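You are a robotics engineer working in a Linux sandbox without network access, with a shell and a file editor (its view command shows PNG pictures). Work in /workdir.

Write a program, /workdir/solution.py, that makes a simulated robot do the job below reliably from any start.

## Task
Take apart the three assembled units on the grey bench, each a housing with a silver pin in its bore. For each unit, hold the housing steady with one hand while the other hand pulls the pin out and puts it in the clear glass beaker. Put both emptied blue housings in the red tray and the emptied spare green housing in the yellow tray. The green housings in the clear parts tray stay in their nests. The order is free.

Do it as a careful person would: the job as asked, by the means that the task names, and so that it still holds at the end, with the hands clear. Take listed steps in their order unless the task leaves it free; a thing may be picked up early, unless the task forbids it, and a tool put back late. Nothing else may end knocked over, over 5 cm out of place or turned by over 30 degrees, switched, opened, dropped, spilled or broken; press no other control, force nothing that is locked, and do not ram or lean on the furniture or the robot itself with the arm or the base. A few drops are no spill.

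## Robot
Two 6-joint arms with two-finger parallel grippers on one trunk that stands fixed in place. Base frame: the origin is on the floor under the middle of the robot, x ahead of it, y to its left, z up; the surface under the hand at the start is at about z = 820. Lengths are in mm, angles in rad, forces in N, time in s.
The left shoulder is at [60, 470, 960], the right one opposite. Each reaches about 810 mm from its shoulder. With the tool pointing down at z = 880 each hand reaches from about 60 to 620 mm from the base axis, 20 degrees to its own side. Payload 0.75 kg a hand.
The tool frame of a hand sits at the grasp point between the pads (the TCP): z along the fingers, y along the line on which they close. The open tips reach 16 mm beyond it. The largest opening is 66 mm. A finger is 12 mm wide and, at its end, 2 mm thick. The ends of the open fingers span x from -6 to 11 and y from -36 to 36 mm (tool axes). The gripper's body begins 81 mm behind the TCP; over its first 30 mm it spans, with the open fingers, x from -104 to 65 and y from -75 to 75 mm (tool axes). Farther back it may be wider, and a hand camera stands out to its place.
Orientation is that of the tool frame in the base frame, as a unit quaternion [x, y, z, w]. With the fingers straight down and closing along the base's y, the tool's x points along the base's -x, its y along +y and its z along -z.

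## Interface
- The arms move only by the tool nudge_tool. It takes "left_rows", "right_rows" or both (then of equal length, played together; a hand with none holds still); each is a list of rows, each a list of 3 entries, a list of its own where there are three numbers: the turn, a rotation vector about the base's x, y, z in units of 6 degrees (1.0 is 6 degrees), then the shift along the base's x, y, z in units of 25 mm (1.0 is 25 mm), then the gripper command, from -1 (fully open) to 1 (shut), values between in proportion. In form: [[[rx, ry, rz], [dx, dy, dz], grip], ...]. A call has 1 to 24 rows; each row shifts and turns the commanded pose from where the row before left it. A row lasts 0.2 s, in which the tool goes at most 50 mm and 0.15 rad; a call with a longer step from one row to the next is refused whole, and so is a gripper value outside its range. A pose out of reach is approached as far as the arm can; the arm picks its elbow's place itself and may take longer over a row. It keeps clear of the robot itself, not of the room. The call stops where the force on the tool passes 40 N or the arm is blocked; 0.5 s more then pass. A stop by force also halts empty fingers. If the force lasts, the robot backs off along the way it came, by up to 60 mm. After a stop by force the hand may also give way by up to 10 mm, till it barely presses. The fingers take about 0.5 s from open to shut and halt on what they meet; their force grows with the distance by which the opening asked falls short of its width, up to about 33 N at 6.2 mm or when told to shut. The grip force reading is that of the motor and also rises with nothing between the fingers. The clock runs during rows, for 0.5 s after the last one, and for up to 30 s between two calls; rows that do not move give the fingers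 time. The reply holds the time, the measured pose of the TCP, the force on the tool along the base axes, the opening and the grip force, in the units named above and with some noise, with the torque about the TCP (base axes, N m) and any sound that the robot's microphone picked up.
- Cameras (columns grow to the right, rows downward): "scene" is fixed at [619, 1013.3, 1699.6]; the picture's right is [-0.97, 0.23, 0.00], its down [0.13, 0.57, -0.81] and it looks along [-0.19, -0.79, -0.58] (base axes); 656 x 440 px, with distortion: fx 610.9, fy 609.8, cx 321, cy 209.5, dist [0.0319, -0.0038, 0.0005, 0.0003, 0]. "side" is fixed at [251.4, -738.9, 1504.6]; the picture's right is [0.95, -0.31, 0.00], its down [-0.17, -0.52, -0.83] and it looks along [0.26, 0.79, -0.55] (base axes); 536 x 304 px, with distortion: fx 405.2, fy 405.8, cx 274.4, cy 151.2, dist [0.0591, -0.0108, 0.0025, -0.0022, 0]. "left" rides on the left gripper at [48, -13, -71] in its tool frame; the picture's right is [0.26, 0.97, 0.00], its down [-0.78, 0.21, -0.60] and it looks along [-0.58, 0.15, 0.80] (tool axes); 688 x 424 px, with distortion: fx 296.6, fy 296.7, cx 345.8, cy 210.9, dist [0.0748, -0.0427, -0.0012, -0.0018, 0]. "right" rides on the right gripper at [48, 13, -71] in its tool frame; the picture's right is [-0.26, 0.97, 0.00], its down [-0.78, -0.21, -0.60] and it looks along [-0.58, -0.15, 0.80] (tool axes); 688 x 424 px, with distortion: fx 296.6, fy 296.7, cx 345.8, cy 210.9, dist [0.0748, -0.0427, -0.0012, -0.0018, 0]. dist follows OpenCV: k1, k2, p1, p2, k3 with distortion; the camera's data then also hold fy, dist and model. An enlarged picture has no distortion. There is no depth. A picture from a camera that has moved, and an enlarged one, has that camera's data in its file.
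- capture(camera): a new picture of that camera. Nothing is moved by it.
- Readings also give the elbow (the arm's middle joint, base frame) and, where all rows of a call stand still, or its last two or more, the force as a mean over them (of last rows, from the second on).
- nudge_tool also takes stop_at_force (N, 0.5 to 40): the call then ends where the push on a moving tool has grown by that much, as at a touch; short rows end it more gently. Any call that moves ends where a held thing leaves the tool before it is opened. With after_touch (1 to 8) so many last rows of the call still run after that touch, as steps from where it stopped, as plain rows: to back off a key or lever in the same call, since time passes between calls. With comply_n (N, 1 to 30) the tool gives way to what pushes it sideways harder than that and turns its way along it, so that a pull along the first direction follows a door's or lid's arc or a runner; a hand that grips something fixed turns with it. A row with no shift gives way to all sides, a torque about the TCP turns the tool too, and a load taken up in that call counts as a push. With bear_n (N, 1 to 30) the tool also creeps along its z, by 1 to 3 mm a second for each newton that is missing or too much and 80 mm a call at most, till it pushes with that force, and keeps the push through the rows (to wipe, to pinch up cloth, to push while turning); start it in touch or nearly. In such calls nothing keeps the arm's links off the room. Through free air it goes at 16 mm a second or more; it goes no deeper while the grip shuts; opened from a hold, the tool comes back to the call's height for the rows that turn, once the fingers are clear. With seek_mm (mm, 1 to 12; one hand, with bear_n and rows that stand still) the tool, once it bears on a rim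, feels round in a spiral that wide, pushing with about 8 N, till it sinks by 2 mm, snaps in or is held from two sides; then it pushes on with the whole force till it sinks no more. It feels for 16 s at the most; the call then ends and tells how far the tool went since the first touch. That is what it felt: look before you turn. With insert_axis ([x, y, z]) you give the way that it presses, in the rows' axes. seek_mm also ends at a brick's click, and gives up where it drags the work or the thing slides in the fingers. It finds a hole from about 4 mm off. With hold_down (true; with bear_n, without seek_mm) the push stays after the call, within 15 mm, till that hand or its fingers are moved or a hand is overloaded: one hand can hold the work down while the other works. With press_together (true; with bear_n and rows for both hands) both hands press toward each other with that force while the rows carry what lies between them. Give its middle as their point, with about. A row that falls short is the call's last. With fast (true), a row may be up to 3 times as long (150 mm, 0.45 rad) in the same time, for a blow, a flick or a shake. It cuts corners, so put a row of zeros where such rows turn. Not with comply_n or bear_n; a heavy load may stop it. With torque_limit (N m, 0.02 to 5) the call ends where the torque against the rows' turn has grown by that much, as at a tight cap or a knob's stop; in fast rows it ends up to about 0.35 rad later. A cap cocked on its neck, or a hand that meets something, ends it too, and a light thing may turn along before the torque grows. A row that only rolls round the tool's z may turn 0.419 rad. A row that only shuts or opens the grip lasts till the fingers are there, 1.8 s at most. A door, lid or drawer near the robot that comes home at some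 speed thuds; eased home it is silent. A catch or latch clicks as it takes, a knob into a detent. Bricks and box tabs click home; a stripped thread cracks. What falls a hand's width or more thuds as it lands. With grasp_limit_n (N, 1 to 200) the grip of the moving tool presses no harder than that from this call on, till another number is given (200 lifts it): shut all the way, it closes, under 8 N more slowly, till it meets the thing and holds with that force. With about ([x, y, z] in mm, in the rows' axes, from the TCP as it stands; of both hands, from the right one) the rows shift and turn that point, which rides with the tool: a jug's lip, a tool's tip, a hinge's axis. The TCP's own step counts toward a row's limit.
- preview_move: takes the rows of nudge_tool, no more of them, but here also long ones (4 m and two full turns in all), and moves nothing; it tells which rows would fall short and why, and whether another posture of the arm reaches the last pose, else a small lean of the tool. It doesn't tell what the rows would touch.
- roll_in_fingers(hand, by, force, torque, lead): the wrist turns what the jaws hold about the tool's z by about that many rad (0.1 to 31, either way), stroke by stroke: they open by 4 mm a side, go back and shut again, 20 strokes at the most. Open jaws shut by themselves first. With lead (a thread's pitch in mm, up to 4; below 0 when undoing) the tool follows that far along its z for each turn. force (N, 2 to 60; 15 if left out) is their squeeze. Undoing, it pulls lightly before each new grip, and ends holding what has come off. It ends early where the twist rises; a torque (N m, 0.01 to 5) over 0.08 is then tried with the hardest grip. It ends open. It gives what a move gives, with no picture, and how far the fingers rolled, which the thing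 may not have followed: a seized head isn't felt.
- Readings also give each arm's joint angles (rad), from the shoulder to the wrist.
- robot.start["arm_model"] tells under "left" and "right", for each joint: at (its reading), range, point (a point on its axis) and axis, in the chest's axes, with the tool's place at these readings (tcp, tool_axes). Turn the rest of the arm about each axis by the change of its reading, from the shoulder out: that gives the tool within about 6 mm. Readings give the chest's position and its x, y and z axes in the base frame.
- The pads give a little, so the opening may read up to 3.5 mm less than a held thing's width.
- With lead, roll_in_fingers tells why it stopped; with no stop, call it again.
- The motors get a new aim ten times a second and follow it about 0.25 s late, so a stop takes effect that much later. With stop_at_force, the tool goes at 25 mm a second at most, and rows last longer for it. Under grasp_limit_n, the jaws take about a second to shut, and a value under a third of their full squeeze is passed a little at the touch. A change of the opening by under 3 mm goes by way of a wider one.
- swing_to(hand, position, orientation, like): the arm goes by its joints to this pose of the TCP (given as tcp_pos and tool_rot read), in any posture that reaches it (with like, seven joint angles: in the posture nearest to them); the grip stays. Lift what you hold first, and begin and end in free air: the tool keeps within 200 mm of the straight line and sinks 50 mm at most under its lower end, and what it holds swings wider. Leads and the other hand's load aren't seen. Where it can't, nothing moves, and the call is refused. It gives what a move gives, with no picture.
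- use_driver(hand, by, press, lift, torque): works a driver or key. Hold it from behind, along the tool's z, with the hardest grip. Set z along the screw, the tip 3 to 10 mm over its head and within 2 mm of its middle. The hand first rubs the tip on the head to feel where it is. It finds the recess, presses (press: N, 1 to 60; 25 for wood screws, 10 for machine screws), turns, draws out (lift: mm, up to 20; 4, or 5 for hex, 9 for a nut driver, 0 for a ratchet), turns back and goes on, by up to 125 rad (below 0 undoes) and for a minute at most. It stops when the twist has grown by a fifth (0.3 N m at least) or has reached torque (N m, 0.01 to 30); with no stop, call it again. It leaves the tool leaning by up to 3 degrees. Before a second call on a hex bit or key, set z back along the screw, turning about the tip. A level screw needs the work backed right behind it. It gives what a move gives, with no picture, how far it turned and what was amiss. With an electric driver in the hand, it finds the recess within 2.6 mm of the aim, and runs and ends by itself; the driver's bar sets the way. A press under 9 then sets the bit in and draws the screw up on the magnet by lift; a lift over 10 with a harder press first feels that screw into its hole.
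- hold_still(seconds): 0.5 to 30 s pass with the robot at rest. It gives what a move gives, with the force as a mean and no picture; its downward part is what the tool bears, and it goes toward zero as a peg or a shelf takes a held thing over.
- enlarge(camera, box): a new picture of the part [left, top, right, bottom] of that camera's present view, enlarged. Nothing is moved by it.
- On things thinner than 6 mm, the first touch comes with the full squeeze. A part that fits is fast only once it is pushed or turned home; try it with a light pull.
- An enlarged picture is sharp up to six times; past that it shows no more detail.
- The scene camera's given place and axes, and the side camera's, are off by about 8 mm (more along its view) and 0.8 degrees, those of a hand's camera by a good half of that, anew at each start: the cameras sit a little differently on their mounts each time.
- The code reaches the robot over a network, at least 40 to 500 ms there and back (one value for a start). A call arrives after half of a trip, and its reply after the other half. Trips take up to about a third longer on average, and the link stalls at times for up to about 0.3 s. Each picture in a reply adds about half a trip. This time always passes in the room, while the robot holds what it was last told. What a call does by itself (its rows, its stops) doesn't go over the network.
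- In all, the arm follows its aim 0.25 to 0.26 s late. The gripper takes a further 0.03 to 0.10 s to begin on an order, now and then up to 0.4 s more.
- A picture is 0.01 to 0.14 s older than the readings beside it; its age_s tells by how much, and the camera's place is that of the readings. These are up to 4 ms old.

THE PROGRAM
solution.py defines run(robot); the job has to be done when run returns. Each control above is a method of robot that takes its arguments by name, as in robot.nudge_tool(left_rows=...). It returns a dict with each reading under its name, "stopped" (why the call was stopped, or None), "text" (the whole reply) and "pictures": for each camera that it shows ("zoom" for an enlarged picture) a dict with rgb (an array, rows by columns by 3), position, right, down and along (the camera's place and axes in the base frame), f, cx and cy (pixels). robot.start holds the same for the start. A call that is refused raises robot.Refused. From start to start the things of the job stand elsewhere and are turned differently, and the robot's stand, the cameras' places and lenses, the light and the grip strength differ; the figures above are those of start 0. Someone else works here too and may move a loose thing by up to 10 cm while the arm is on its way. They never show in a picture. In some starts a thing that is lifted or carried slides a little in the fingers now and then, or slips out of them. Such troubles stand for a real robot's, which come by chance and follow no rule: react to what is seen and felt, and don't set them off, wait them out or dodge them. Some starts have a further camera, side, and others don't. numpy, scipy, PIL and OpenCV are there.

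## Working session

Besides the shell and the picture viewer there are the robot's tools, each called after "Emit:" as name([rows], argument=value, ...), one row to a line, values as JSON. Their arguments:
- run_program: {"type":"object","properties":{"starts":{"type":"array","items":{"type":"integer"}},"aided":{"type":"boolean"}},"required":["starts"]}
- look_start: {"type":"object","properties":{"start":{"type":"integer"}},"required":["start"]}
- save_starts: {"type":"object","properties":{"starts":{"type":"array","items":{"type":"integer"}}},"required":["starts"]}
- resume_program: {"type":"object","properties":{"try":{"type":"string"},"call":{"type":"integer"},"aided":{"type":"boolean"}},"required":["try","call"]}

Start 0 reads:
time: 0.0
left_tcp_pos: [273.1, 98.0, 1100.9]
left_tool_rot: [0.0, 1.0, 0.005, -0.003]
left_wrist_force: [-0.9, -0.6, -0.2]
left_ft_torque: [0.01, 0.01, -0.01]
left_grip_width: 66.0
left_gripper_force: 0.1
left_joint angles: [1.049, 0.276, 0.0, 1.066, 0.002, 1.812, 1.049]
left_elbow: [129.8, 349.9, 1233.8]
right_tcp_pos: [265.9, -116.8, 1137.9]
right_tool_rot: [-0.002, 1.0, -0.004, -0.003]
right_wrist_force: [-0.1, -0.5, 0.1]
right_ft_torque: [0.02, -0.03, -0.01]
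right_grip_width: 65.9
right_gripper_force: 0.1
right_joint angles: [1.044, 0.236, 0.0, 0.995, 0.0, 1.92, 1.038]
right_elbow: [122.3, -358.3, 1238.2]
chest position: [-0.0, -0.1, 960.0]
chest axes: [[1.0, -0.0002, 0.0], [0.0002, 1.0, 0.0], [0.0, 0.0, 1.0]]
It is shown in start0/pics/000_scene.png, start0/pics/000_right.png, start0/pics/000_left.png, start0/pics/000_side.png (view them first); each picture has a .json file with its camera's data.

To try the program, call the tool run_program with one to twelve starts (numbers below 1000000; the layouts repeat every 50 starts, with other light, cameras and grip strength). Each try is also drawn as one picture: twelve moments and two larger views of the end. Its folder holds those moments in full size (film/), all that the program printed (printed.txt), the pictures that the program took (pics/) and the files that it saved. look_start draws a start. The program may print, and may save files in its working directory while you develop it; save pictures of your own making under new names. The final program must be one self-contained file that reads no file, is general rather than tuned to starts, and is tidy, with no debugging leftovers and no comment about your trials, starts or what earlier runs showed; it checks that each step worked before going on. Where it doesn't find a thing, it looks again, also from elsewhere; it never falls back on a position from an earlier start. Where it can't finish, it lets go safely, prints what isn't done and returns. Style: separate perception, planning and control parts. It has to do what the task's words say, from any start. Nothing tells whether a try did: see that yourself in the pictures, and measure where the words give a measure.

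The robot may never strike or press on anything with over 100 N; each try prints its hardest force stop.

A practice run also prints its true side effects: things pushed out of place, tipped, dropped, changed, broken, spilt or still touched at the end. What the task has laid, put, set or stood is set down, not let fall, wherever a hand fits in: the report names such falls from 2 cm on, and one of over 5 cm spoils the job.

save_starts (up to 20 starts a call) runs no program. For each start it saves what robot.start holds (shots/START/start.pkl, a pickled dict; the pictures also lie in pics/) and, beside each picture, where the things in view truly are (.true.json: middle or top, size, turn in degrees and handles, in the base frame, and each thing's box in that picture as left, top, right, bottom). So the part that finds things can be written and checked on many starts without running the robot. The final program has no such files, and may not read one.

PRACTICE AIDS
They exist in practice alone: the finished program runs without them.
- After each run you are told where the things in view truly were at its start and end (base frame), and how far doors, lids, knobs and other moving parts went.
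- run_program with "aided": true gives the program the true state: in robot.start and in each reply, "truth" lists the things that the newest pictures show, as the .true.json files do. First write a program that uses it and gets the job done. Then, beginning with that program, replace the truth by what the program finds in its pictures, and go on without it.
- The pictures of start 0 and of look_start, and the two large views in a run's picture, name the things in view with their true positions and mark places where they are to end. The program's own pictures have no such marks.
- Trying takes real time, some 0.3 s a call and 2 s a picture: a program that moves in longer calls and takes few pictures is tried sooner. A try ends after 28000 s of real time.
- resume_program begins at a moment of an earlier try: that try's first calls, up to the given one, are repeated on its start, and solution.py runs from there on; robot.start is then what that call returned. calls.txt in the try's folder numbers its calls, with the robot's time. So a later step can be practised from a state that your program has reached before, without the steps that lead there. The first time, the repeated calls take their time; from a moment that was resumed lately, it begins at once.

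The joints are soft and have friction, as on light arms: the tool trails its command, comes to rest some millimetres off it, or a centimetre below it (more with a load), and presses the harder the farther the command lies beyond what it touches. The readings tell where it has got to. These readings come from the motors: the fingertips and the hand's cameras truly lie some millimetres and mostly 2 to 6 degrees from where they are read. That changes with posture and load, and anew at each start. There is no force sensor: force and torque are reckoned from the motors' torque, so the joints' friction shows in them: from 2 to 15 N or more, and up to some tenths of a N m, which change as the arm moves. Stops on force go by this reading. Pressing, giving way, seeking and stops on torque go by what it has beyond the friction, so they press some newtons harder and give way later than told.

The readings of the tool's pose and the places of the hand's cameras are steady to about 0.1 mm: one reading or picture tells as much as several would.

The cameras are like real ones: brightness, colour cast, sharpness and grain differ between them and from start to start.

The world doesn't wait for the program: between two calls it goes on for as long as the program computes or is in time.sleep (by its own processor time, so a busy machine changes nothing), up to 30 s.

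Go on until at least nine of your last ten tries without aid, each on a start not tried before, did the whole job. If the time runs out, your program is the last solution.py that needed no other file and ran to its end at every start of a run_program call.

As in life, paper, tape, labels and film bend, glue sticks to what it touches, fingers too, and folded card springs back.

```bash
cd /workdir; ls -laR . | head -60; nproc; free -g; python3 -V; pip list 2>/dev/null | head -80
```

```text
.:
total 16
drwxr-xr-x  4 agent agent 4096 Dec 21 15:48 .
drwxr-xr-x 22 root  root  4096 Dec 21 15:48 ..
drwxr-xr-x  2 agent agent 4096 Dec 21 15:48 pics
drwxr-xr-x  3 agent agent 4096 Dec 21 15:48 start0

./pics:
total 8
drwxr-xr-x 2 agent agent 4096 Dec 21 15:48 .
drwxr-xr-x 4 agent agent 4096 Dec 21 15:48 ..

./start0:
total 12
drwxr-xr-x 3 agent agent 4096 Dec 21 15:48 .
drwxr-xr-x 4 agent agent 4096 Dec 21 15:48 ..
drwxr-xr-x 2 agent agent 4096 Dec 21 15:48 pics

./start0/pics:
total 1368
drwxr-xr-x 2 agent agent   4096 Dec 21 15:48 .
drwxr-xr-x 3 agent agent   4096 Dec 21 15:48 ..
-rw-r--r-- 1 agent agent    274 Jan  1  1970 000_left.json
-rw-r--r-- 1 agent agent 364244 Jan  1  1970 000_left.png
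-rw-r--r-- 1 agent agent    279 Jan  1  1970 000_right.json
-rw-r--r-- 1 agent agent 354503 Jan  1  1970 000_right.png
-rw-r--r-- 1 agent agent    273 Jan  1  1970 000_scene.json
-rw-r--r-- 1 agent agent 394175 Jan  1  1970 000_scene.png
-rw-r--r-- 1 agent agent    276 Jan  1  1970 000_side.json
-rw-r--r-- 1 agent agent 255961 Jan  1  1970 000_side.png
2
               total        used        free      shared  buff/cache   available
Mem:               3           0           3           0           0           3
Swap:              0           0           0
Python 3.13.15
```

View /workdir/start0/pics/000_scene.png

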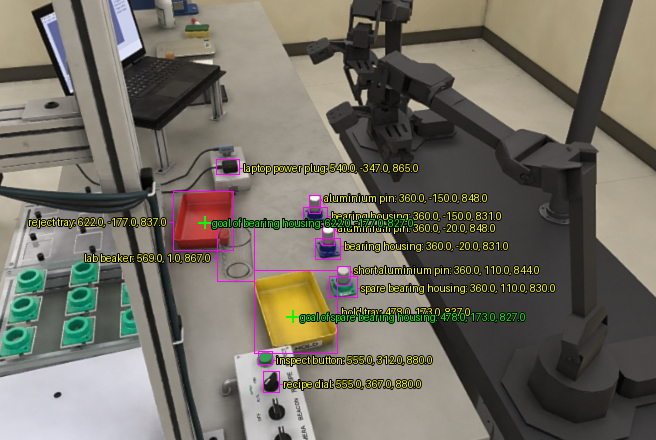

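View /workdir/start0/pics/000_right.png

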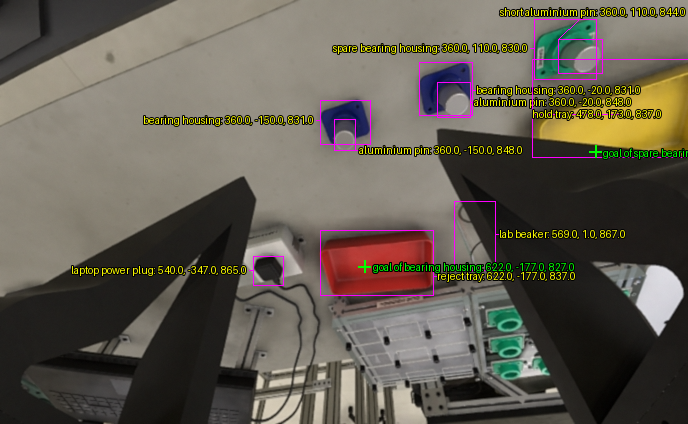

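View /workdir/start0/pics/000_left.png

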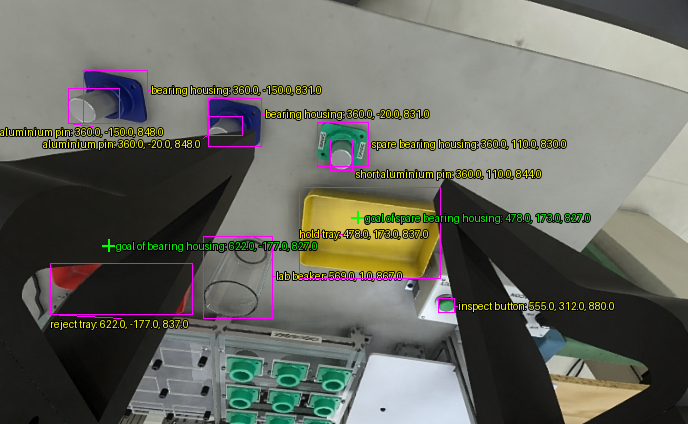

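View /workdir/start0/pics/000_side.png

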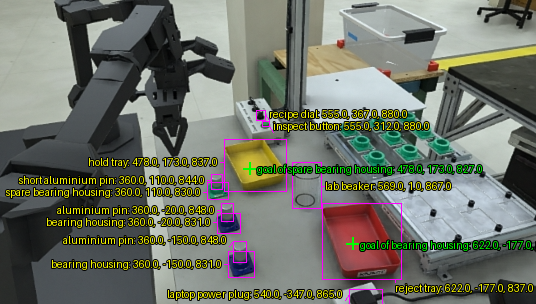

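Emit:
save_starts(starts=[0,1,2,3,4,5,6,7,8,9,10,11,12,13,14,15,16,17,18,19])

```text
shots/0: start.pkl, pics/000_scene.true.json, pics/000_right.true.json, pics/000_left.true.json, pics/000_side.true.json
shots/1: start.pkl, pics/000_scene.true.json, pics/000_right.true.json, pics/000_left.true.json, pics/000_side.true.json
shots/2: start.pkl, pics/000_scene.true.json, pics/000_right.true.json, pics/000_left.true.json, pics/000_side.true.json
shots/3: start.pkl, pics/000_scene.true.json, pics/000_right.true.json, pics/000_left.true.json, pics/000_side.true.json
shots/4: start.pkl, pics/000_scene.true.json, pics/000_right.true.json, pics/000_left.true.json, pics/000_side.true.json
shots/5: start.pkl, pics/000_scene.true.json, pics/000_right.true.json, pics/000_left.true.json, pics/000_side.true.json
shots/6: start.pkl, pics/000_scene.true.json, pics/000_right.true.json, pics/000_left.true.json, pics/000_side.true.json
shots/7: start.pkl, pics/000_scene.true.json, pics/000_right.true.json, pics/000_left.true.json, pics/000_side.true.json
shots/8: start.pkl, pics/000_scene.true.json, pics/000_right.true.json, pics/000_left.true.json, pics/000_side.true.json
shots/9: start.pkl, pics/000_scene.true.json, pics/000_right.true.json, pics/000_left.true.json, pics/000_side.true.json
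shots/10: start.pkl, pics/000_scene.true.json, pics/000_right.true.json, pics/000_left.true.json, pics/000_side.true.json
shots/11: start.pkl, pics/000_scene.true.json, pics/000_right.true.json, pics/000_left.true.json, pics/000_side.true.json
shots/12: start.pkl, pics/000_scene.true.json, pics/000_right.true.json, pics/000_left.true.json, pics/000_side.true.json
shots/13: start.pkl, pics/000_scene.true.json, pics/000_right.true.json, pics/000_left.true.json, pics/000_side.true.json
shots/14: start.pkl, pics/000_scene.true.json, pics/000_right.true.json, pics/000_left.true.json, pics/000_side.true.json
shots/15: start.pkl, pics/000_scene.true.json, pics/000_right.true.json, pics/000_left.true.json, pics/000_side.true.json
shots/16: start.pkl, pics/000_scene.true.json, pics/000_right.true.json, pics/000_left.true.json, pics/000_side.true.json
shots/17: start.pkl, pics/000_scene.true.json, pics/000_right.true.json, pics/000_left.true.json, pics/000_side.true.json
shots/18: start.pkl, pics/000_scene.true.json, pics/000_right.true.json, pics/000_left.true.json, pics/000_side.true.json
shots/19: start.pkl, pics/000_scene.true.json, pics/000_right.true.json, pics/000_left.true.json, pics/000_side.true.json
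```

```bash
cd /workdir; cat start0/pics/*.json; python3 -c "
import numpy, scipy, cv2, PIL; print(numpy.__version__, scipy.__version__, cv2.__version__, PIL.__version__)
import importlib
for m in ['matplotlib','skimage','sklearn','torch','numba','mujoco']:
    try: importlib.import_module(m); print(m,'yes')
    except Exception as e: print(m,'no')
"; which gcc g++ cc
```

```text
{"position": [225.4, 84.7, 1171.5], "right": [-0.2556, 0.9667, 0.0117], "down": [0.7797, 0.199, 0.5937], "along": [0.5716, 0.1609, -0.8046], "f": 296.6, "cx": 345.8, "cy": 210.9, "fy": 296.7, "dist": [0.0748, -0.0427, -0.0012, -0.0018, 0], "model": "radial", "age_s": 0.067}{"position": [217.9, -103.1, 1208.3], "right": [0.2526, 0.9675, -0.0098], "down": [0.7794, -0.1975, 0.5944], "along": [0.5732, -0.1578, -0.8041], "f": 296.6, "cx": 345.8, "cy": 210.9, "fy": 296.7, "dist": [0.0748, -0.0427, -0.0012, -0.0018, 0], "model": "radial", "age_s": 0.085}{"position": [619.0, 1013.3, 1699.6], "right": [-0.973, 0.2307, 0.0], "down": [0.1347, 0.5682, -0.8118], "along": [-0.1873, -0.7899, -0.584], "f": 610.9, "cx": 321.0, "cy": 209.5, "fy": 609.8, "dist": [0.0319, -0.0038, 0.0005, 0.0003, 0], "model": "radial", "age_s": 0.076}{"position": [251.4, -738.9, 1504.6], "right": [0.9493, -0.3143, 0.0], "down": [-0.1733, -0.5236, -0.8342], "along": [0.2622, 0.7919, -0.5515], "f": 405.2, "cx": 274.4, "cy": 151.2, "fy": 405.8, "dist": [0.0591, -0.0108, 0.0025, -0.0022, 0], "model": "radial", "age_s": 0.092}2.3.5 1.16.1 4.12.0 12.3.0
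matplotlib no
skimage no
sklearn no
torch no
numba no
mujoco yeswhich: no gcc in (/usr/local/sbin:/usr/local/bin:/usr/sbin:/usr/bin:/sbin:/bin)
which: no g++ in (/usr/local/sbin:/usr/local/bin:/usr/sbin:/usr/bin:/sbin:/bin)
which: no cc in (/usr/local/sbin:/usr/local/bin:/usr/sbin:/usr/bin:/sbin:/bin)
```

Emit:
save_starts(starts=[20,21,22,23,24,25,26,27,28,29])

```text
shots/20: start.pkl, pics/000_scene.true.json, pics/000_right.true.json, pics/000_left.true.json, pics/000_side.true.json
shots/21: start.pkl, pics/000_scene.true.json, pics/000_right.true.json, pics/000_left.true.json, pics/000_side.true.json
shots/22: start.pkl, pics/000_scene.true.json, pics/000_right.true.json, pics/000_left.true.json, pics/000_side.true.json
shots/23: start.pkl, pics/000_scene.true.json, pics/000_right.true.json, pics/000_left.true.json, pics/000_side.true.json
shots/24: start.pkl, pics/000_scene.true.json, pics/000_right.true.json, pics/000_left.true.json, pics/000_side.true.json
shots/25: start.pkl, pics/000_scene.true.json, pics/000_right.true.json, pics/000_left.true.json, pics/000_side.true.json
shots/26: start.pkl, pics/000_scene.true.json, pics/000_right.true.json, pics/000_left.true.json, pics/000_side.true.json
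shots/27: start.pkl, pics/000_scene.true.json, pics/000_right.true.json, pics/000_left.true.json, pics/000_side.true.json
shots/28: start.pkl, pics/000_scene.true.json, pics/000_right.true.json, pics/000_left.true.json, pics/000_side.true.json
shots/29: start.pkl, pics/000_scene.true.json, pics/000_right.true.json, pics/000_left.true.json, pics/000_side.true.json
```

```bash
cd /workdir; ls shots/0 shots/0/pics; cat shots/0/pics/000_scene.true.json; echo; python3 -c "
import pickle
d=pickle.load(open('shots/0/start.pkl','rb'))
for k,v in d.items():
    if k=='pictures':
        for c,p in v.items(): print(c,{a:(b if a!='rgb' else b.shape) for a,b in p.items()})
    else: print(k,':',v)
"
```

```text
shots/0:
pics
start.pkl

shots/0/pics:
000_left.json
000_left.png
000_left.true.json
000_right.json
000_right.png
000_right.true.json
000_scene.json
000_scene.png
000_scene.true.json
000_side.json
000_side.png
000_side.true.json
{"time_s": 0.0, "things": [{"name": "bearing housing", "centre": [360.0, -150.0, 831.0], "size": [58.0, 48.0, 23.0], "yaw": -90.0, "tilt": 0, "foot_top_z": [820.0, 843.0], "box": [303, 207, 327, 225]}, {"name": "aluminium pin", "centre": [360.0, -150.0, 848.0], "size": [25.0, 25.0, 57.0], "yaw": -90.0, "tilt": 0, "foot_top_z": [820.0, 877.0], "box": [309, 195, 320, 213]}, {"name": "lab beaker", "centre": [569.0, 1.0, 867.0], "size": [75.0, 71.0, 95.0], "yaw": 122.0, "tilt": 0, "foot_top_z": [820.0, 915.0], "box": [217, 226, 254, 281]}, {"name": "bearing housing", "centre": [360.0, -20.0, 831.0], "size": [58.0, 48.0, 23.0], "yaw": -90.0, "tilt": 0, "foot_top_z": [820.0, 843.0], "box": [315, 238, 340, 259]}, {"name": "aluminium pin", "centre": [360.0, -20.0, 848.0], "size": [25.0, 25.0, 57.0], "yaw": -90.0, "tilt": 0, "foot_top_z": [820.0, 877.0], "box":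 [322, 226, 334, 245]}, {"name": "spare bearing housing", "centre": [360.0, 110.0, 830.0], "size": [58.0, 48.0, 20.0], "yaw": -90.0, "tilt": 0, "foot_top_z": [820.0, 840.0], "box": [329, 276, 357, 297]}, {"name": "short aluminium pin", "centre": [360.0, 110.0, 844.0], "size": [25.0, 25.0, 48.0], "yaw": -90.0, "tilt": 0, "foot_top_z": [820.0, 868.0], "box": [337, 266, 350, 285]}, {"name": "reject tray", "centre": [622.0, -177.0, 837.0], "size": [125.0, 190.0, 35.0], "yaw": -10.0, "tilt": 0, "foot_top_z": [820.0, 855.0], "box": [173, 191, 233, 250]}, {"name": "hold tray", "centre": [478.0, 173.0, 837.0], "size": [125.0, 190.0, 35.0], "yaw": -177.0, "tilt": 0, "foot_top_z": [820.0, 855.0], "box": [254, 270, 337, 353]}, {"name": "inspect button", "centre": [555.0, 312.0, 880.0], "handles": [[555.0, 312.0, 884.0]], "moves": "slides", "axis": [0.0, 0.0, -1.0], "now": -0.0, "shut_open": [0.0, 4.0], "box": [258, 351, 272, 364]}, {"name": "laptop power plug", "centre": [540.0, -347.0, 865.0], "size": [36.0, 40.0, 43.0], "yaw": 90.0, "tilt": 0, "foot_top_z": [843.0, 886.0], "box": [216, 159, 239, 174]}, {"name": "recipe dial", "centre": [555.0, 367.0, 880.0], "handles": [[555.0, 367.0, 885.0]], "moves": "turns", "axis": [0.0, 0.0, -1.0], "pivot": [555.0, 367.0, 872.0], "now": -45.0, "shut_open": [-45.0, 45.0], "box": [263, 371, 279, 392]}]}
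stopped : None
text : time: 0.0
left_tcp_pos: [273.1, 98.0, 1100.9]
left_tool_rot: [0.0, 1.0, 0.005, -0.003]
left_wrist_force: [-0.9, -0.6, -0.2]
left_ft_torque: [0.01, 0.01, -0.01]
left_grip_width: 66.0
left_gripper_force: 0.1
left_joint angles: [1.049, 0.276, 0.0, 1.066, 0.002, 1.812, 1.049]
left_elbow: [129.8, 349.9, 1233.8]
right_tcp_pos: [265.9, -116.8, 1137.9]
right_tool_rot: [-0.002, 1.0, -0.004, -0.003]
right_wrist_force: [-0.1, -0.5, 0.1]
right_ft_torque: [0.02, -0.03, -0.01]
right_grip_width: 65.9
right_gripper_force: 0.1
right_joint angles: [1.044, 0.236, 0.0, 0.995, 0.0, 1.92, 1.038]
right_elbow: [122.3, -358.3, 1238.2]
chest position: [-0.0, -0.1, 960.0]
chest axes: [[1.0, -0.0002, 0.0], [0.0002, 1.0, 0.0], [0.0, 0.0, 1.0]]
time : 0.0
left_tcp_pos : [273.1, 98.0, 1100.9]
left_tool_rot : [0.0, 1.0, 0.005, -0.003]
left_wrist_force : [-0.9, -0.6, -0.2]
left_ft_torque : [0.01, 0.01, -0.01]
left_grip_width : 66.0
left_gripper_force : 0.1
left_joint angles : [1.049, 0.276, 0.0, 1.066, 0.002, 1.812, 1.049]
left_elbow : [129.8, 349.9, 1233.8]
right_tcp_pos : [265.9, -116.8, 1137.9]
right_tool_rot : [-0.002, 1.0, -0.004, -0.003]
right_wrist_force : [-0.1, -0.5, 0.1]
right_ft_torque : [0.02, -0.03, -0.01]
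right_grip_width : 65.9
right_gripper_force : 0.1
right_joint angles : [1.044, 0.236, 0.0, 0.995, 0.0, 1.92, 1.038]
right_elbow : [122.3, -358.3, 1238.2]
chest position : [-0.0, -0.1, 960.0]
chest axes : [[1.0, -0.0002, 0.0], [0.0002, 1.0, 0.0], [0.0, 0.0, 1.0]]
scene {'position': array([ 619. , 1013.3, 1699.6]), 'right': array([-0.973 ,  0.2307,  0.    ]), 'down': array([ 0.1347,  0.5682, -0.8118]), 'along': array([-0.1873, -0.7899, -0.584 ]), 'f': 610.9, 'cx': 321.0, 'cy': 209.5, 'fy': 609.8, 'dist': array([ 0.0319, -0.0038,  0.0005,  0.0003,  0.    ]), 'model': 'radial', 'age_s': 0.076, 'rgb': (440, 656, 3)}
right {'position': array([ 217.9, -103.1, 1208.3]), 'right': array([ 0.2526,  0.9675, -0.0098]), 'down': array([ 0.7794, -0.1975,  0.5944]), 'along': array([ 0.5732, -0.1578, -0.8041]), 'f': 296.6, 'cx': 345.8, 'cy': 210.9, 'fy': 296.7, 'dist': array([ 0.0748, -0.0427, -0.0012, -0.0018,  0.    ]), 'model': 'radial', 'age_s': 0.085, 'rgb': (424, 688, 3)}
left {'position': array([ 225.4,   84.7, 1171.5]), 'right': array([-0.2556,  0.9667,  0.0117]), 'down': array([0.7797, 0.199 , 0.5937]), 'along': array([ 0.5716,  0.1609, -0.8046]), 'f': 296.6, 'cx': 345.8, 'cy': 210.9, 'fy': 296.7, 'dist': array([ 0.0748, -0.0427, -0.0012, -0.0018,  0.    ]), 'model': 'radial', 'age_s': 0.067, 'rgb': (424, 688, 3)}
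side {'position': array([ 251.4, -738.9, 1504.6]), 'right': array([ 0.9493, -0.3143,  0.    ]), 'down': array([-0.1733, -0.5236, -0.8342]), 'along': array([ 0.2622,  0.7919, -0.5515]), 'f': 405.2, 'cx': 274.4, 'cy': 151.2, 'fy': 405.8, 'dist': array([ 0.0591, -0.0108,  0.0025, -0.0022,  0.    ]), 'model': 'radial', 'age_s': 0.092, 'rgb': (304, 536, 3)}
arm_model : {'left': {'at': [1.04964, 0.27541, 0.0, 1.0664, 0.0014, 1.81218, 1.04894], 'range': [[-3.05433, 3.05433], [-1.81514, 1.22173], [0.0, 0.0], [0.03491, 3.10669], [-3.05433, 3.05433], [-1.8326, 2.19911], [-3.05433, 3.05433]], 'point': [[60.0, 470.0, -48.0], [60.0, 470.0, 0.0], [60.0, 470.0, 0.0], [129.1, 349.5, 272.5], [226.1, 180.6, 317.9], [274.6, 96.1, 340.6], [273.8, 97.2, 235.8]], 'axis': [[0.0, 0.0, -1.0], [0.8673, 0.4978, 0.0], [0.0, 0.0, 0.0], [0.8673, 0.4978, 0.0], [-0.4848, 0.8447, -0.2269], [0.8674, 0.4975, -0.0014], [0.0075, -0.0102, 0.9999]], 'slides': [False, False, False, False, False, False, False], 'tcp': [273.2, 98.2, 140.8], 'tool_axes': [[-1.0, 0.0003, 0.0067], [0.0003, 0.9999, 0.0102], [-0.0067, 0.0102, -0.9999]]}, 'right': {'at': [1.04301, 0.23614, 0.0, 0.99554, 0.00035, 1.92039, 1.03899], 'range': [[-3.05433, 3.05433], [-1.81514, 1.22173], [0.0, 0.0], [0.03491, 3.10669], [-3.05433, 3.05433], [-1.8326, 2.19911], [-3.05433, 3.05433]], 'point': [[60.0, -470.0, -48.1], [60.0, -470.0, 0.0], [60.0, -470.0, 0.0], [124.5, -359.3, 277.7], [219.5, -196.4, 344.3], [267.0, -114.9, 377.5], [266.4, -115.9, 272.8]], 'axis': [[0.0, 0.0, 1.0], [-0.8639, 0.5036, 0.0], [0.0, 0.0, 0.0], [-0.8639, 0.5036, 0.0], [0.475, 0.8147, 0.3326], [-0.864, 0.5035, 0.0004], [-0.0056, -0.009, -0.9999]], 'slides': [False, False, False, False, False, False, False], 'tcp': [265.9, -116.7, 177.8], 'tool_axes': [[-1.0, -0.0033, 0.0049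], [-0.0033, 1.0, -0.0089], [-0.0048, -0.009, -0.9999]]}}
```

```bash
cd /workdir; cat > lay.py <<'E'
import json,glob,pickle,sys
import numpy as np
for s in range(50):
    fs=glob.glob(f'shots/{s}/pics/*.true.json')
    if not fs: continue
    T={}
    for f in fs:
        for t in json.load(open(f))['things']:
            T[(t['name'],tuple(t['centre']))]=t
    d=pickle.load(open(f'shots/{s}/start.pkl','rb'))
    print(s,list(d['pictures']),d['left_tcp_pos'],d['right_tcp_pos'])
    print('   ',' | '.join(f"{k[0][:9]} {[int(x) for x in k[1]]} {t.get('yaw')}" for k,t in sorted(T.items()) if 'pin' not in k[0]))
    print('   ',set((k[0],tuple(t['size'])) for k,t in T.items() if 'size' in t) if s<3 else '')
E
python3 lay.py
```

```text
0 ['scene', 'right', 'left', 'side'] [273.1, 98.0, 1100.9] [265.9, -116.8, 1137.9]
    bearing h [360, -150, 831] -90.0 | bearing h [360, -20, 831] -90.0 | hold tray [478, 173, 837] -177.0 | inspect b [555, 312, 880] None | lab beake [569, 1, 867] 122.0 | laptop po [540, -347, 865] 90.0 | recipe di [555, 367, 880] None | reject tr [622, -177, 837] -10.0 | spare bea [360, 110, 830] -90.0
    {('aluminium pin', (25.0, 25.0, 57.0)), ('reject tray', (125.0, 190.0, 35.0)), ('spare bearing housing', (58.0, 48.0, 20.0)), ('short aluminium pin', (25.0, 25.0, 48.0)), ('hold tray', (125.0, 190.0, 35.0)), ('lab beaker', (75.0, 71.0, 95.0)), ('laptop power plug', (36.0, 40.0, 43.0)), ('bearing housing', (58.0, 48.0, 23.0))}
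1 ['scene', 'right', 'left', 'side'] [265.8, 116.5, 1101.0] [267.1, -113.3, 1101.4]
    bearing h [360, -100, 831] -90.0 | bearing h [360, 30, 831] -90.0 | camera da [540, -383, 877] 90.0 | hold tray [611, 200, 837] -169.0 | inspect b [555, 362, 880] None | lab beake [587, 35, 867] 171.0 | laptop po [540, -297, 865] 90.0 | reject tr [601, -146, 837] -7.0 | spare bea [360, 160, 830] -90.0
    {('aluminium pin', (25.0, 25.0, 57.0)), ('reject tray', (125.0, 190.0, 35.0)), ('camera data plug', (16.0, 40.0, 29.0)), ('spare bearing housing', (58.0, 48.0, 20.0)), ('short aluminium pin', (25.0, 25.0, 48.0)), ('hold tray', (125.0, 190.0, 35.0)), ('lab beaker', (75.0, 71.0, 95.0)), ('laptop power plug', (36.0, 40.0, 43.0)), ('bearing housing', (58.0, 48.0, 23.0))}
2 ['scene', 'right', 'left', 'side'] [261.9, 124.4, 1134.0] [279.0, -78.7, 1100.8]
    bearing h [360, -100, 831] -90.0 | bearing h [360, 30, 831] -90.0 | hold tray [516, 236, 837] -82.0 | inspect b [555, 362, 880] None | lab beake [564, 32, 867] 140.0 | laptop po [540, -297, 865] 90.0 | reject tr [620, -133, 837] -6.0 | spare bea [360, 160, 830] -90.0
    {('aluminium pin', (25.0, 25.0, 57.0)), ('reject tray', (125.0, 190.0, 35.0)), ('spare bearing housing', (58.0, 48.0, 20.0)), ('short aluminium pin', (25.0, 25.0, 48.0)), ('hold tray', (125.0, 190.0, 35.0)), ('lab beaker', (75.0, 71.0, 95.0)), ('laptop power plug', (36.0, 40.0, 43.0)), ('bearing housing', (58.0, 48.0, 23.0))}
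3 ['scene', 'right', 'left', 'side'] [271.8, 102.4, 1101.4] [271.3, -102.8, 1125.9]
    bearing h [360, -150, 831] -90.0 | bearing h [360, -20, 831] -90.0 | hold tray [594, 172, 837] -121.0 | inspect b [555, 312, 880] None | lab beake [485, 1, 867] -91.0 | laptop po [540, -347, 865] 90.0 | recipe di [555, 367, 880] None | reject tr [514, -178, 837] -8.0 | spare bea [360, 110, 830] -90.0
    
4 ['scene', 'right', 'left', 'side'] [270.7, 105.0, 1101.1] [266.7, -114.4, 1101.2]
    bearing h [410, -150, 831] -90.0 | bearing h [410, -20, 831] -90.0 | hold tray [623, 134, 837] 117.0 | lab beake [529, -55, 867] -62.0 | reject tr [696, -208, 837] 2.0 | spare bea [410, 110, 830] -90.0
    
5 ['scene', 'right', 'left', 'side'] [284.8, 55.1, 1100.4] [314.2, -164.1, 1101.3]
    bearing h [410, -200, 831] -90.0 | bearing h [410, -70, 831] -90.0 | hold tray [633, 156, 837] 95.0 | inspect b [605, 262, 880] None | lab beake [555, -60, 867] -72.0 | laptop po [590, -397, 865] 90.0 | reject tr [622, -239, 837] -156.0 | spare bea [410, 60, 830] -90.0
    
6 ['scene', 'right', 'left', 'side'] [275.5, 90.9, 1100.7] [259.2, -130.4, 1133.5]
    bearing h [410, -150, 831] -90.0 | bearing h [410, -20, 831] -90.0 | hold tray [559, 158, 837] -96.0 | lab beake [553, -8, 867] -92.0 | reject tr [563, -198, 837] -118.0 | spare bea [410, 110, 830] -90.0
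    
7 ['scene', 'right', 'left', 'side'] [311.8, 169.2, 1101.6] [278.2, -82.9, 1100.7]
    bearing h [410, -100, 831] -90.0 | bearing h [410, 30, 831] -90.0 | hold tray [552, 216, 837] 163.0 | inspect b [605, 362, 880] None | lab beake [644, 37, 867] 110.0 | laptop po [590, -297, 865] 90.0 | recipe di [605, 417, 880] None | reject tr [611, -134, 837] 160.0 | spare bea [410, 160, 830] -90.0
    
8 ['scene', 'right', 'left', 'side'] [308.0, 176.1, 1126.2] [277.8, -83.9, 1100.9]
    bearing h [360, -100, 831] -90.0 | bearing h [360, 30, 831] -90.0 | camera da [540, -383, 877] 90.0 | hold tray [592, 189, 837] 110.0 | inspect b [555, 362, 880] None | lab beake [507, 22, 867] 85.0 | laptop po [540, -297, 865] 90.0 | recipe di [555, 417, 880] None | reject tr [641, -106, 837] 9.0 | spare bea [360, 160, 830] -90.0
    
9 ['scene', 'right', 'left', 'side'] [261.8, 125.8, 1101.2] [270.3, -105.8, 1101.1]
    bearing h [360, -100, 831] -90.0 | bearing h [360, 30, 831] -90.0 | hold tray [545, 216, 837] 82.0 | inspect b [555, 362, 880] None | lab beake [639, 15, 867] 18.0 | laptop po [540, -297, 865] 90.0 | reject tr [551, -148, 837] 103.0 | spare bea [360, 160, 830] -90.0
    
10 ['scene', 'right', 'left', 'side'] [279.3, 78.8, 1100.7] [257.1, -134.3, 1131.7]
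    bearing h [410, -150, 831] -90.0 | bearing h [410, -20, 831] -90.0 | hold tray [654, 150, 837] -172.0 | lab beake [513, 1, 867] -87.0 | reject tr [564, -193, 839] -134.0 | spare bea [410, 110, 830] -90.0
    
11 ['scene', 'right', 'left', 'side'] [281.4, 73.4, 1121.0] [312.6, -167.2, 1101.5]
    bearing h [360, -150, 831] -90.0 | bearing h [360, -20, 831] -90.0 | camera da [540, -433, 877] 90.0 | hold tray [557, 148, 837] -39.0 | inspect b [555, 312, 880] None | lab beake [574, -46, 867] 83.0 | laptop po [540, -347, 865] 90.0 | reject tr [550, -170, 837] -90.0 | spare bea [360, 110, 830] -90.0
    
12 ['scene', 'right', 'left', 'side'] [276.5, 87.6, 1100.6] [261.6, -124.4, 1101.6]
    bearing h [360, -150, 831] -90.0 | bearing h [360, -20, 831] -90.0 | hold tray [515, 175, 837] 6.0 | inspect b [555, 312, 880] None | lab beake [491, -45, 867] -174.0 | laptop po [540, -347, 865] 90.0 | reject tr [583, -185, 837] 75.0 | spare bea [360, 110, 830] -90.0
    
13 ['scene', 'right', 'left', 'side'] [276.3, 88.4, 1101.3] [269.2, -107.6, 1101.1]
    bearing h [410, -150, 831] -90.0 | bearing h [410, -20, 831] -90.0 | hold tray [603, 172, 839] -163.0 | lab beake [642, 10, 867] 10.0 | reject tr [591, -159, 837] 17.0 | spare bea [410, 110, 830] -90.0
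    
14 ['scene', 'right', 'left', 'side'] [274.5, 95.0, 1100.5] [268.9, -107.2, 1101.0]
    bearing h [410, -150, 831] -90.0 | bearing h [410, -20, 831] -90.0 | hold tray [616, 206, 837] -92.0 | inspect b [605, 312, 880] None | lab beake [528, 89, 867] -89.0 | reject tr [598, -235, 839] -92.0 | spare bea [410, 110, 830] -90.0
    
15 ['scene', 'right', 'left', 'side'] [275.5, 90.7, 1100.8] [296.3, -195.0, 1102.4]
    bearing h [410, -200, 831] -90.0 | bearing h [410, -70, 831] -90.0 | hold tray [564, 103, 837] -70.0 | inspect b [605, 262, 880] None | lab beake [494, -53, 867] -169.0 | laptop po [590, -397, 865] 90.0 | reject tr [639, -205, 837] 73.0 | spare bea [410, 60, 830] -90.0
    
16 ['scene', 'right', 'left', 'side'] [273.9, 95.2, 1100.4] [269.2, -107.8, 1100.7]
    bearing h [410, -150, 831] -90.0 | bearing h [410, -20, 831] -90.0 | hold tray [557, 180, 837] 44.0 | lab beake [624, -8, 867] 22.0 | reject tr [673, -181, 837] -159.0 | spare bea [410, 110, 830] -90.0
    
17 ['scene', 'right', 'left', 'side'] [267.5, 113.0, 1100.8] [271.3, -101.6, 1101.1]
    bearing h [360, -100, 831] -90.0 | bearing h [360, 30, 831] -90.0 | camera da [540, -383, 877] 90.0 | hold tray [560, 219, 839] -45.0 | inspect b [555, 362, 880] None | lab beake [584, 2, 867] 162.0 | laptop po [540, -297, 865] 90.0 | reject tr [600, -162, 837] 95.0 | spare bea [360, 160, 830] -90.0
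    
18 ['scene', 'right', 'left', 'side'] [269.4, 107.7, 1126.3] [265.1, -117.7, 1101.6]
    bearing h [360, -100, 831] -90.0 | bearing h [360, 30, 831] -90.0 | camera da [540, -383, 877] 90.0 | hold tray [526, 201, 837] 77.0 | lab beake [635, 24, 867] 124.0 | laptop po [540, -297, 865] 90.0 | reject tr [569, -150, 839] 124.0 | spare bea [360, 160, 830] -90.0
    
19 ['scene', 'right', 'left', 'side'] [275.5, 92.8, 1100.4] [266.6, -114.9, 1100.9]
    bearing h [360, -150, 831] -90.0 | bearing h [360, -20, 831] -90.0 | hold tray [557, 173, 837] -57.0 | inspect b [555, 312, 880] None | lab beake [504, -19, 867] -32.0 | laptop po [540, -347, 865] 90.0 | recipe di [555, 367, 880] None | reject tr [538, -193, 837] -49.0 | spare bea [360, 110, 830] -90.0
    
20 ['scene', 'right', 'left', 'side'] [267.8, 112.7, 1101.2] [279.8, -76.5, 1100.5]
    bearing h [410, -100, 831] -90.0 | bearing h [410, 30, 831] -90.0 | hold tray [627, 212, 837] -122.0 | lab beake [506, 35, 867] -29.0 | laptop po [590, -297, 865] 90.0 | reject tr [601, -137, 837] 36.0 | spare bea [410, 160, 830] -90.0
    
21 ['scene', 'right', 'left', 'side'] [300.2, 188.0, 1102.5] [282.3, -67.1, 1100.0]
    bearing h [410, -100, 831] -90.0 | bearing h [410, 30, 831] -90.0 | hold tray [589, 215, 837] 113.0 | inspect b [605, 362, 880] None | lab beake [583, 58, 867] -24.0 | laptop po [590, -297, 865] 90.0 | recipe di [605, 417, 880] None | reject tr [620, -149, 837] -7.0 | spare bea [410, 160, 830] -90.0
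    
22 ['scene', 'right', 'left', 'side'] [313.8, 164.9, 1101.6] [272.0, -100.3, 1100.7]
    bearing h [460, -150, 831] -90.0 | bearing h [460, -20, 831] -90.0 | hold tray [700, 195, 837] -56.0 | inspect b [655, 312, 880] None | lab beake [625, 16, 867] 0.0 | reject tr [672, -185, 837] -66.0 | spare bea [460, 110, 830] -90.0
    
23 ['scene', 'right', 'left', 'side'] [273.9, 97.7, 1101.0] [305.2, -180.4, 1101.6]
    bearing h [460, -200, 831] -90.0 | bearing h [460, -70, 831] -90.0 | hold tray [678, 125, 837] 92.0 | lab beake [561, -48, 867] 2.0 | reject tr [617, -234, 837] -32.0 | spare bea [460, 60, 830] -90.0
    
24 ['scene', 'right', 'left', 'side'] [262.9, 124.3, 1101.0] [260.0, -129.5, 1101.6]
    bearing h [410, -150, 831] -90.0 | bearing h [410, -20, 831] -90.0 | hold tray [580, 177, 839] -58.0 | lab beake [624, -12, 867] -123.0 | reject tr [581, -186, 837] 79.0 | spare bea [410, 110, 830] -90.0
    
25 ['scene', 'right', 'left', 'side'] [282.5, 67.8, 1100.6] [310.5, -170.3, 1101.9]
    bearing h [410, -200, 831] -90.0 | bearing h [410, -70, 831] -90.0 | hold tray [581, 92, 837] 83.0 | inspect b [605, 262, 880] None | lab beake [674, -68, 867] 124.0 | laptop po [590, -397, 865] 90.0 | reject tr [612, -232, 837] 96.0 | spare bea [410, 60, 830] -90.0
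    
26 ['scene', 'right', 'left', 'side'] [260.7, 126.7, 1102.1] [306.0, -177.9, 1101.6]
    bearing h [410, -150, 831] -90.0 | bearing h [410, -20, 831] -90.0 | camera da [590, -433, 877] 90.0 | hold tray [597, 157, 837] 147.0 | inspect b [605, 312, 880] None | lab beake [621, -21, 867] -143.0 | laptop po [590, -347, 865] 90.0 | reject tr [591, -191, 837] 100.0 | spare bea [410, 110, 830] -90.0
    
27 ['scene', 'right', 'left', 'side'] [265.5, 117.4, 1101.1] [311.4, -168.1, 1101.4]
    bearing h [410, -150, 831] -90.0 | bearing h [410, -20, 831] -90.0 | camera da [590, -433, 877] 90.0 | hold tray [670, 147, 837] -155.0 | inspect b [605, 312, 880] None | lab beake [501, 9, 867] 94.0 | laptop po [590, -347, 865] 90.0 | reject tr [562, -234, 839] -83.0 | spare bea [410, 110, 830] -90.0
    
28 ['scene', 'right', 'left', 'side'] [286.0, 51.6, 1099.8] [359.6, -266.8, 1101.9]
    bearing h [360, -200, 831] -90.0 | bearing h [360, -70, 831] -90.0 | camera da [540, -483, 877] 90.0 | hold tray [631, 76, 837] -14.0 | inspect b [555, 262, 880] None | lab beake [664, -80, 867] 2.0 | laptop po [540, -397, 865] 90.0 | recipe di [555, 317, 880] None | reject tr [516, -187, 837] -10.0 | spare bea [360, 60, 830] -90.0
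    
29 ['scene', 'right', 'left', 'side'] [310.4, 170.1, 1100.6] [265.7, -116.0, 1101.3]
    bearing h [410, -100, 831] -90.0 | bearing h [410, 30, 831] -90.0 | hold tray [640, 200, 837] -107.0 | inspect b [605, 362, 880] None | lab beake [611, 38, 867] 127.0 | laptop po [590, -297, 865] 90.0 | recipe di [605, 417, 880] None | reject tr [616, -141, 837] 166.0 | spare bea [410, 160, 830] -90.0
    
```

```bash
cd /workdir; mkdir -p dev; cat > dev/mos.py <<'E'
import sys,pickle,numpy as np,cv2
cam=sys.argv[1]; ss=[int(x) for x in sys.argv[2].split(',')]
ims=[pickle.load(open(f'shots/{s}/start.pkl','rb'))['pictures'][cam]['rgb'].copy() for s in ss]
h=max(i.shape[0] for i in ims); w=max(i.shape[1] for i in ims)
n=3; rows=(len(ims)+n-1)//n
M=np.zeros((h*rows,w*n,3),np.uint8)
for k,i in enumerate(ims):
    cv2.putText(i,f'{ss[k]} {i.shape}',(5,20),0,0.6,(255,255,0),2)
    M[k//n*h:k//n*h+i.shape[0],k%n*w:k%n*w+i.shape[1]]=i
cv2.imwrite('dev/m.png' if len(sys.argv)<4 else sys.argv[3],M[...,::-1])
E
python3 dev/mos.py scene 1,4,5,7,11,22,23,27,28 dev/m1.png; python3 dev/mos.py side 1,4,5,7,11,22,23,27,28 dev/m2.png; python3 dev/mos.py left 1,4,5,7,11,22,23,27,28 dev/m3.png; python3 -c "
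import pickle
for s in range(30):
    d=pickle.load(open(f'shots/{s}/start.pkl','rb'))
    print(s,[(c,p['position'].round().tolist(),p['f'],p['rgb'].shape[:2]) for c,p in d['pictures'].items() if c!='right'], d['chest position'])
"
```

```text
0 [('scene', [619.0, 1013.0, 1700.0], 610.9, (440, 656)), ('left', [225.0, 85.0, 1172.0], 296.6, (424, 688)), ('side', [251.0, -739.0, 1505.0], 405.2, (304, 536))] [-0.0, -0.1, 960.0]
1 [('scene', [916.0, 556.0, 2009.0], 610.9, (440, 656)), ('left', [218.0, 104.0, 1172.0], 296.6, (424, 688)), ('side', [889.0, -166.0, 1730.0], 305.9, (304, 536))] [-0.0, -0.1, 960.0]
2 [('scene', [408.0, -947.0, 1769.0], 610.9, (440, 656)), ('left', [214.0, 111.0, 1205.0], 296.6, (424, 688)), ('side', [395.0, 767.0, 1528.0], 383.3, (304, 536))] [0.1, -0.0, 960.0]
3 [('scene', [277.0, 585.0, 1591.0], 559.1, (440, 656)), ('left', [224.0, 89.0, 1172.0], 296.6, (424, 688)), ('side', [912.0, -323.0, 1597.0], 322.0, (304, 536))] [0.1, -0.0, 959.9]
4 [('scene', [529.0, -789.0, 1495.0], 557.3, (440, 656)), ('left', [223.0, 92.0, 1172.0], 296.6, (424, 688)), ('side', [676.0, 650.0, 2040.0], 405.2, (304, 536))] [-0.1, -0.1, 960.1]
5 [('scene', [616.0, 424.0, 1747.0], 570.0, (440, 656)), ('left', [237.0, 42.0, 1171.0], 296.6, (424, 688)), ('side', [833.0, -404.0, 1746.0], 298.8, (304, 536))] [-0.1, 0.0, 960.1]
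6 [('scene', [543.0, 522.0, 1671.0], 600.1, (440, 656)), ('left', [228.0, 78.0, 1171.0], 296.6, (424, 688)), ('side', [536.0, -720.0, 1529.0], 337.4, (304, 536))] [-0.0, 0.0, 959.9]
7 [('scene', [604.0, 749.0, 1517.0], 580.9, (440, 656)), ('left', [264.0, 156.0, 1172.0], 296.6, (424, 688)), ('side', [542.0, -681.0, 1517.0], 338.9, (304, 536))] [-0.2, 0.0, 960.1]
8 [('scene', [691.0, 696.0, 1533.0], 608.9, (440, 656)), ('left', [260.0, 163.0, 1197.0], 296.6, (424, 688)), ('side', [685.0, -628.0, 1532.0], 338.0, (304, 536))] [0.1, 0.0, 959.9]
9 [('scene', [679.0, -484.0, 1654.0], 480.8, (440, 656)), ('left', [214.0, 112.0, 1172.0], 296.6, (424, 688)), ('side', [335.0, 612.0, 1654.0], 387.2, (304, 536))] [0.1, -0.0, 960.1]
10 [('scene', [874.0, 424.0, 1608.0], 541.8, (440, 656)), ('left', [232.0, 66.0, 1172.0], 296.6, (424, 688)), ('side', [985.0, -235.0, 1652.0], 308.9, (304, 536))] [0.0, -0.2, 959.9]
11 [('scene', [338.0, -662.0, 1535.0], 600.0, (440, 656)), ('left', [234.0, 60.0, 1191.0], 296.6, (424, 688)), ('side', [756.0, 331.0, 1724.0], 367.8, (304, 536))] [-0.1, -0.0, 960.0]
12 [('scene', [726.0, -468.0, 1704.0], 448.8, (440, 656)), ('left', [229.0, 74.0, 1171.0], 296.6, (424, 688)), ('side', [502.0, 566.0, 1704.0], 377.8, (304, 536))] [-0.0, 0.0, 960.0]
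13 [('scene', [601.0, 588.0, 1640.0], 548.5, (440, 656)), ('left', [229.0, 75.0, 1172.0], 296.6, (424, 688)), ('side', [496.0, -702.0, 1511.0], 347.1, (304, 536))] [-0.0, -0.1, 960.1]
14 [('scene', [958.0, 436.0, 1561.0], 558.2, (440, 656)), ('left', [227.0, 81.0, 1171.0], 296.6, (424, 688)), ('side', [132.0, 904.0, 1774.0], 405.2, (304, 536))] [-0.2, 0.1, 960.0]
15 [('scene', [416.0, -623.0, 1680.0], 610.9, (440, 656)), ('left', [228.0, 78.0, 1171.0], 296.6, (424, 688)), ('side', [710.0, 466.0, 1680.0], 405.2, (304, 536))] [0.1, -0.2, 960.1]
16 [('scene', [497.0, -588.0, 1717.0], 520.0, (440, 656)), ('left', [226.0, 82.0, 1171.0], 296.6, (424, 688)), ('side', [854.0, 439.0, 1717.0], 405.2, (304, 536))] [-0.0, -0.1, 960.0]
17 [('scene', [979.0, -785.0, 1749.0], 610.9, (440, 656)), ('left', [220.0, 99.0, 1171.0], 296.6, (424, 688)), ('side', [274.0, -665.0, 1548.0], 405.2, (304, 536))] [0.1, 0.4, 959.9]
18 [('scene', [621.0, 856.0, 1894.0], 610.9, (440, 656)), ('left', [222.0, 94.0, 1197.0], 296.6, (424, 688)), ('side', [716.0, -533.0, 1637.0], 310.4, (304, 536))] [0.2, 0.0, 960.0]
19 [('scene', [601.0, -642.0, 1601.0], 489.6, (440, 656)), ('left', [228.0, 80.0, 1171.0], 296.6, (424, 688)), ('side', [676.0, 561.0, 1626.0], 378.5, (304, 536))] [0.1, 0.0, 960.0]
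20 [('scene', [168.0, 671.0, 1539.0], 593.5, (440, 656)), ('left', [220.0, 99.0, 1172.0], 296.6, (424, 688)), ('side', [759.0, -667.0, 1980.0], 405.2, (304, 536))] [0.2, -0.0, 960.0]
21 [('scene', [771.0, 433.0, 1724.0], 555.3, (440, 656)), ('left', [253.0, 175.0, 1173.0], 296.6, (424, 688)), ('side', [998.0, -448.0, 2002.0], 405.2, (304, 536))] [-0.1, 0.1, 960.1]
22 [('scene', [303.0, -659.0, 1567.0], 610.9, (440, 656)), ('left', [266.0, 152.0, 1172.0], 296.6, (424, 688)), ('side', [722.0, 678.0, 1567.0], 361.8, (304, 536))] [-0.0, -0.0, 960.1]
23 [('scene', [903.0, 284.0, 1671.0], 544.5, (440, 656)), ('left', [226.0, 84.0, 1172.0], 296.6, (424, 688)), ('side', [676.0, -612.0, 1656.0], 314.4, (304, 536))] [-0.1, 0.2, 960.0]
24 [('scene', [709.0, 530.0, 1658.0], 566.1, (440, 656)), ('left', [216.0, 111.0, 1172.0], 296.6, (424, 688)), ('side', [955.0, -640.0, 1911.0], 405.2, (304, 536))] [-0.1, 0.0, 960.0]
25 [('scene', [918.0, 391.0, 1558.0], 604.8, (440, 656)), ('left', [235.0, 54.0, 1171.0], 296.6, (424, 688)), ('side', [178.0, 599.0, 1474.0], 383.9, (304, 536))] [-0.1, 0.1, 959.9]
26 [('scene', [656.0, -865.0, 1851.0], 610.9, (440, 656)), ('left', [213.0, 113.0, 1173.0], 296.6, (424, 688)), ('side', [205.0, 867.0, 1852.0], 405.2, (304, 536))] [0.1, 0.1, 960.0]
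27 [('scene', [635.0, 692.0, 1962.0], 610.9, (440, 656)), ('left', [218.0, 104.0, 1172.0], 296.6, (424, 688)), ('side', [734.0, -465.0, 1688.0], 297.4, (304, 536))] [0.0, -0.1, 960.0]
28 [('scene', [450.0, 830.0, 1761.0], 610.9, (440, 656)), ('left', [238.0, 38.0, 1170.0], 296.6, (424, 688)), ('side', [918.0, 131.0, 1620.0], 331.9, (304, 536))] [-0.0, -0.1, 960.1]
29 [('scene', [707.0, 593.0, 1606.0], 551.9, (440, 656)), ('left', [263.0, 157.0, 1172.0], 296.6, (424, 688)), ('side', [442.0, -527.0, 1683.0], 351.7, (304, 536))] [0.0, 0.0, 960.1]
```

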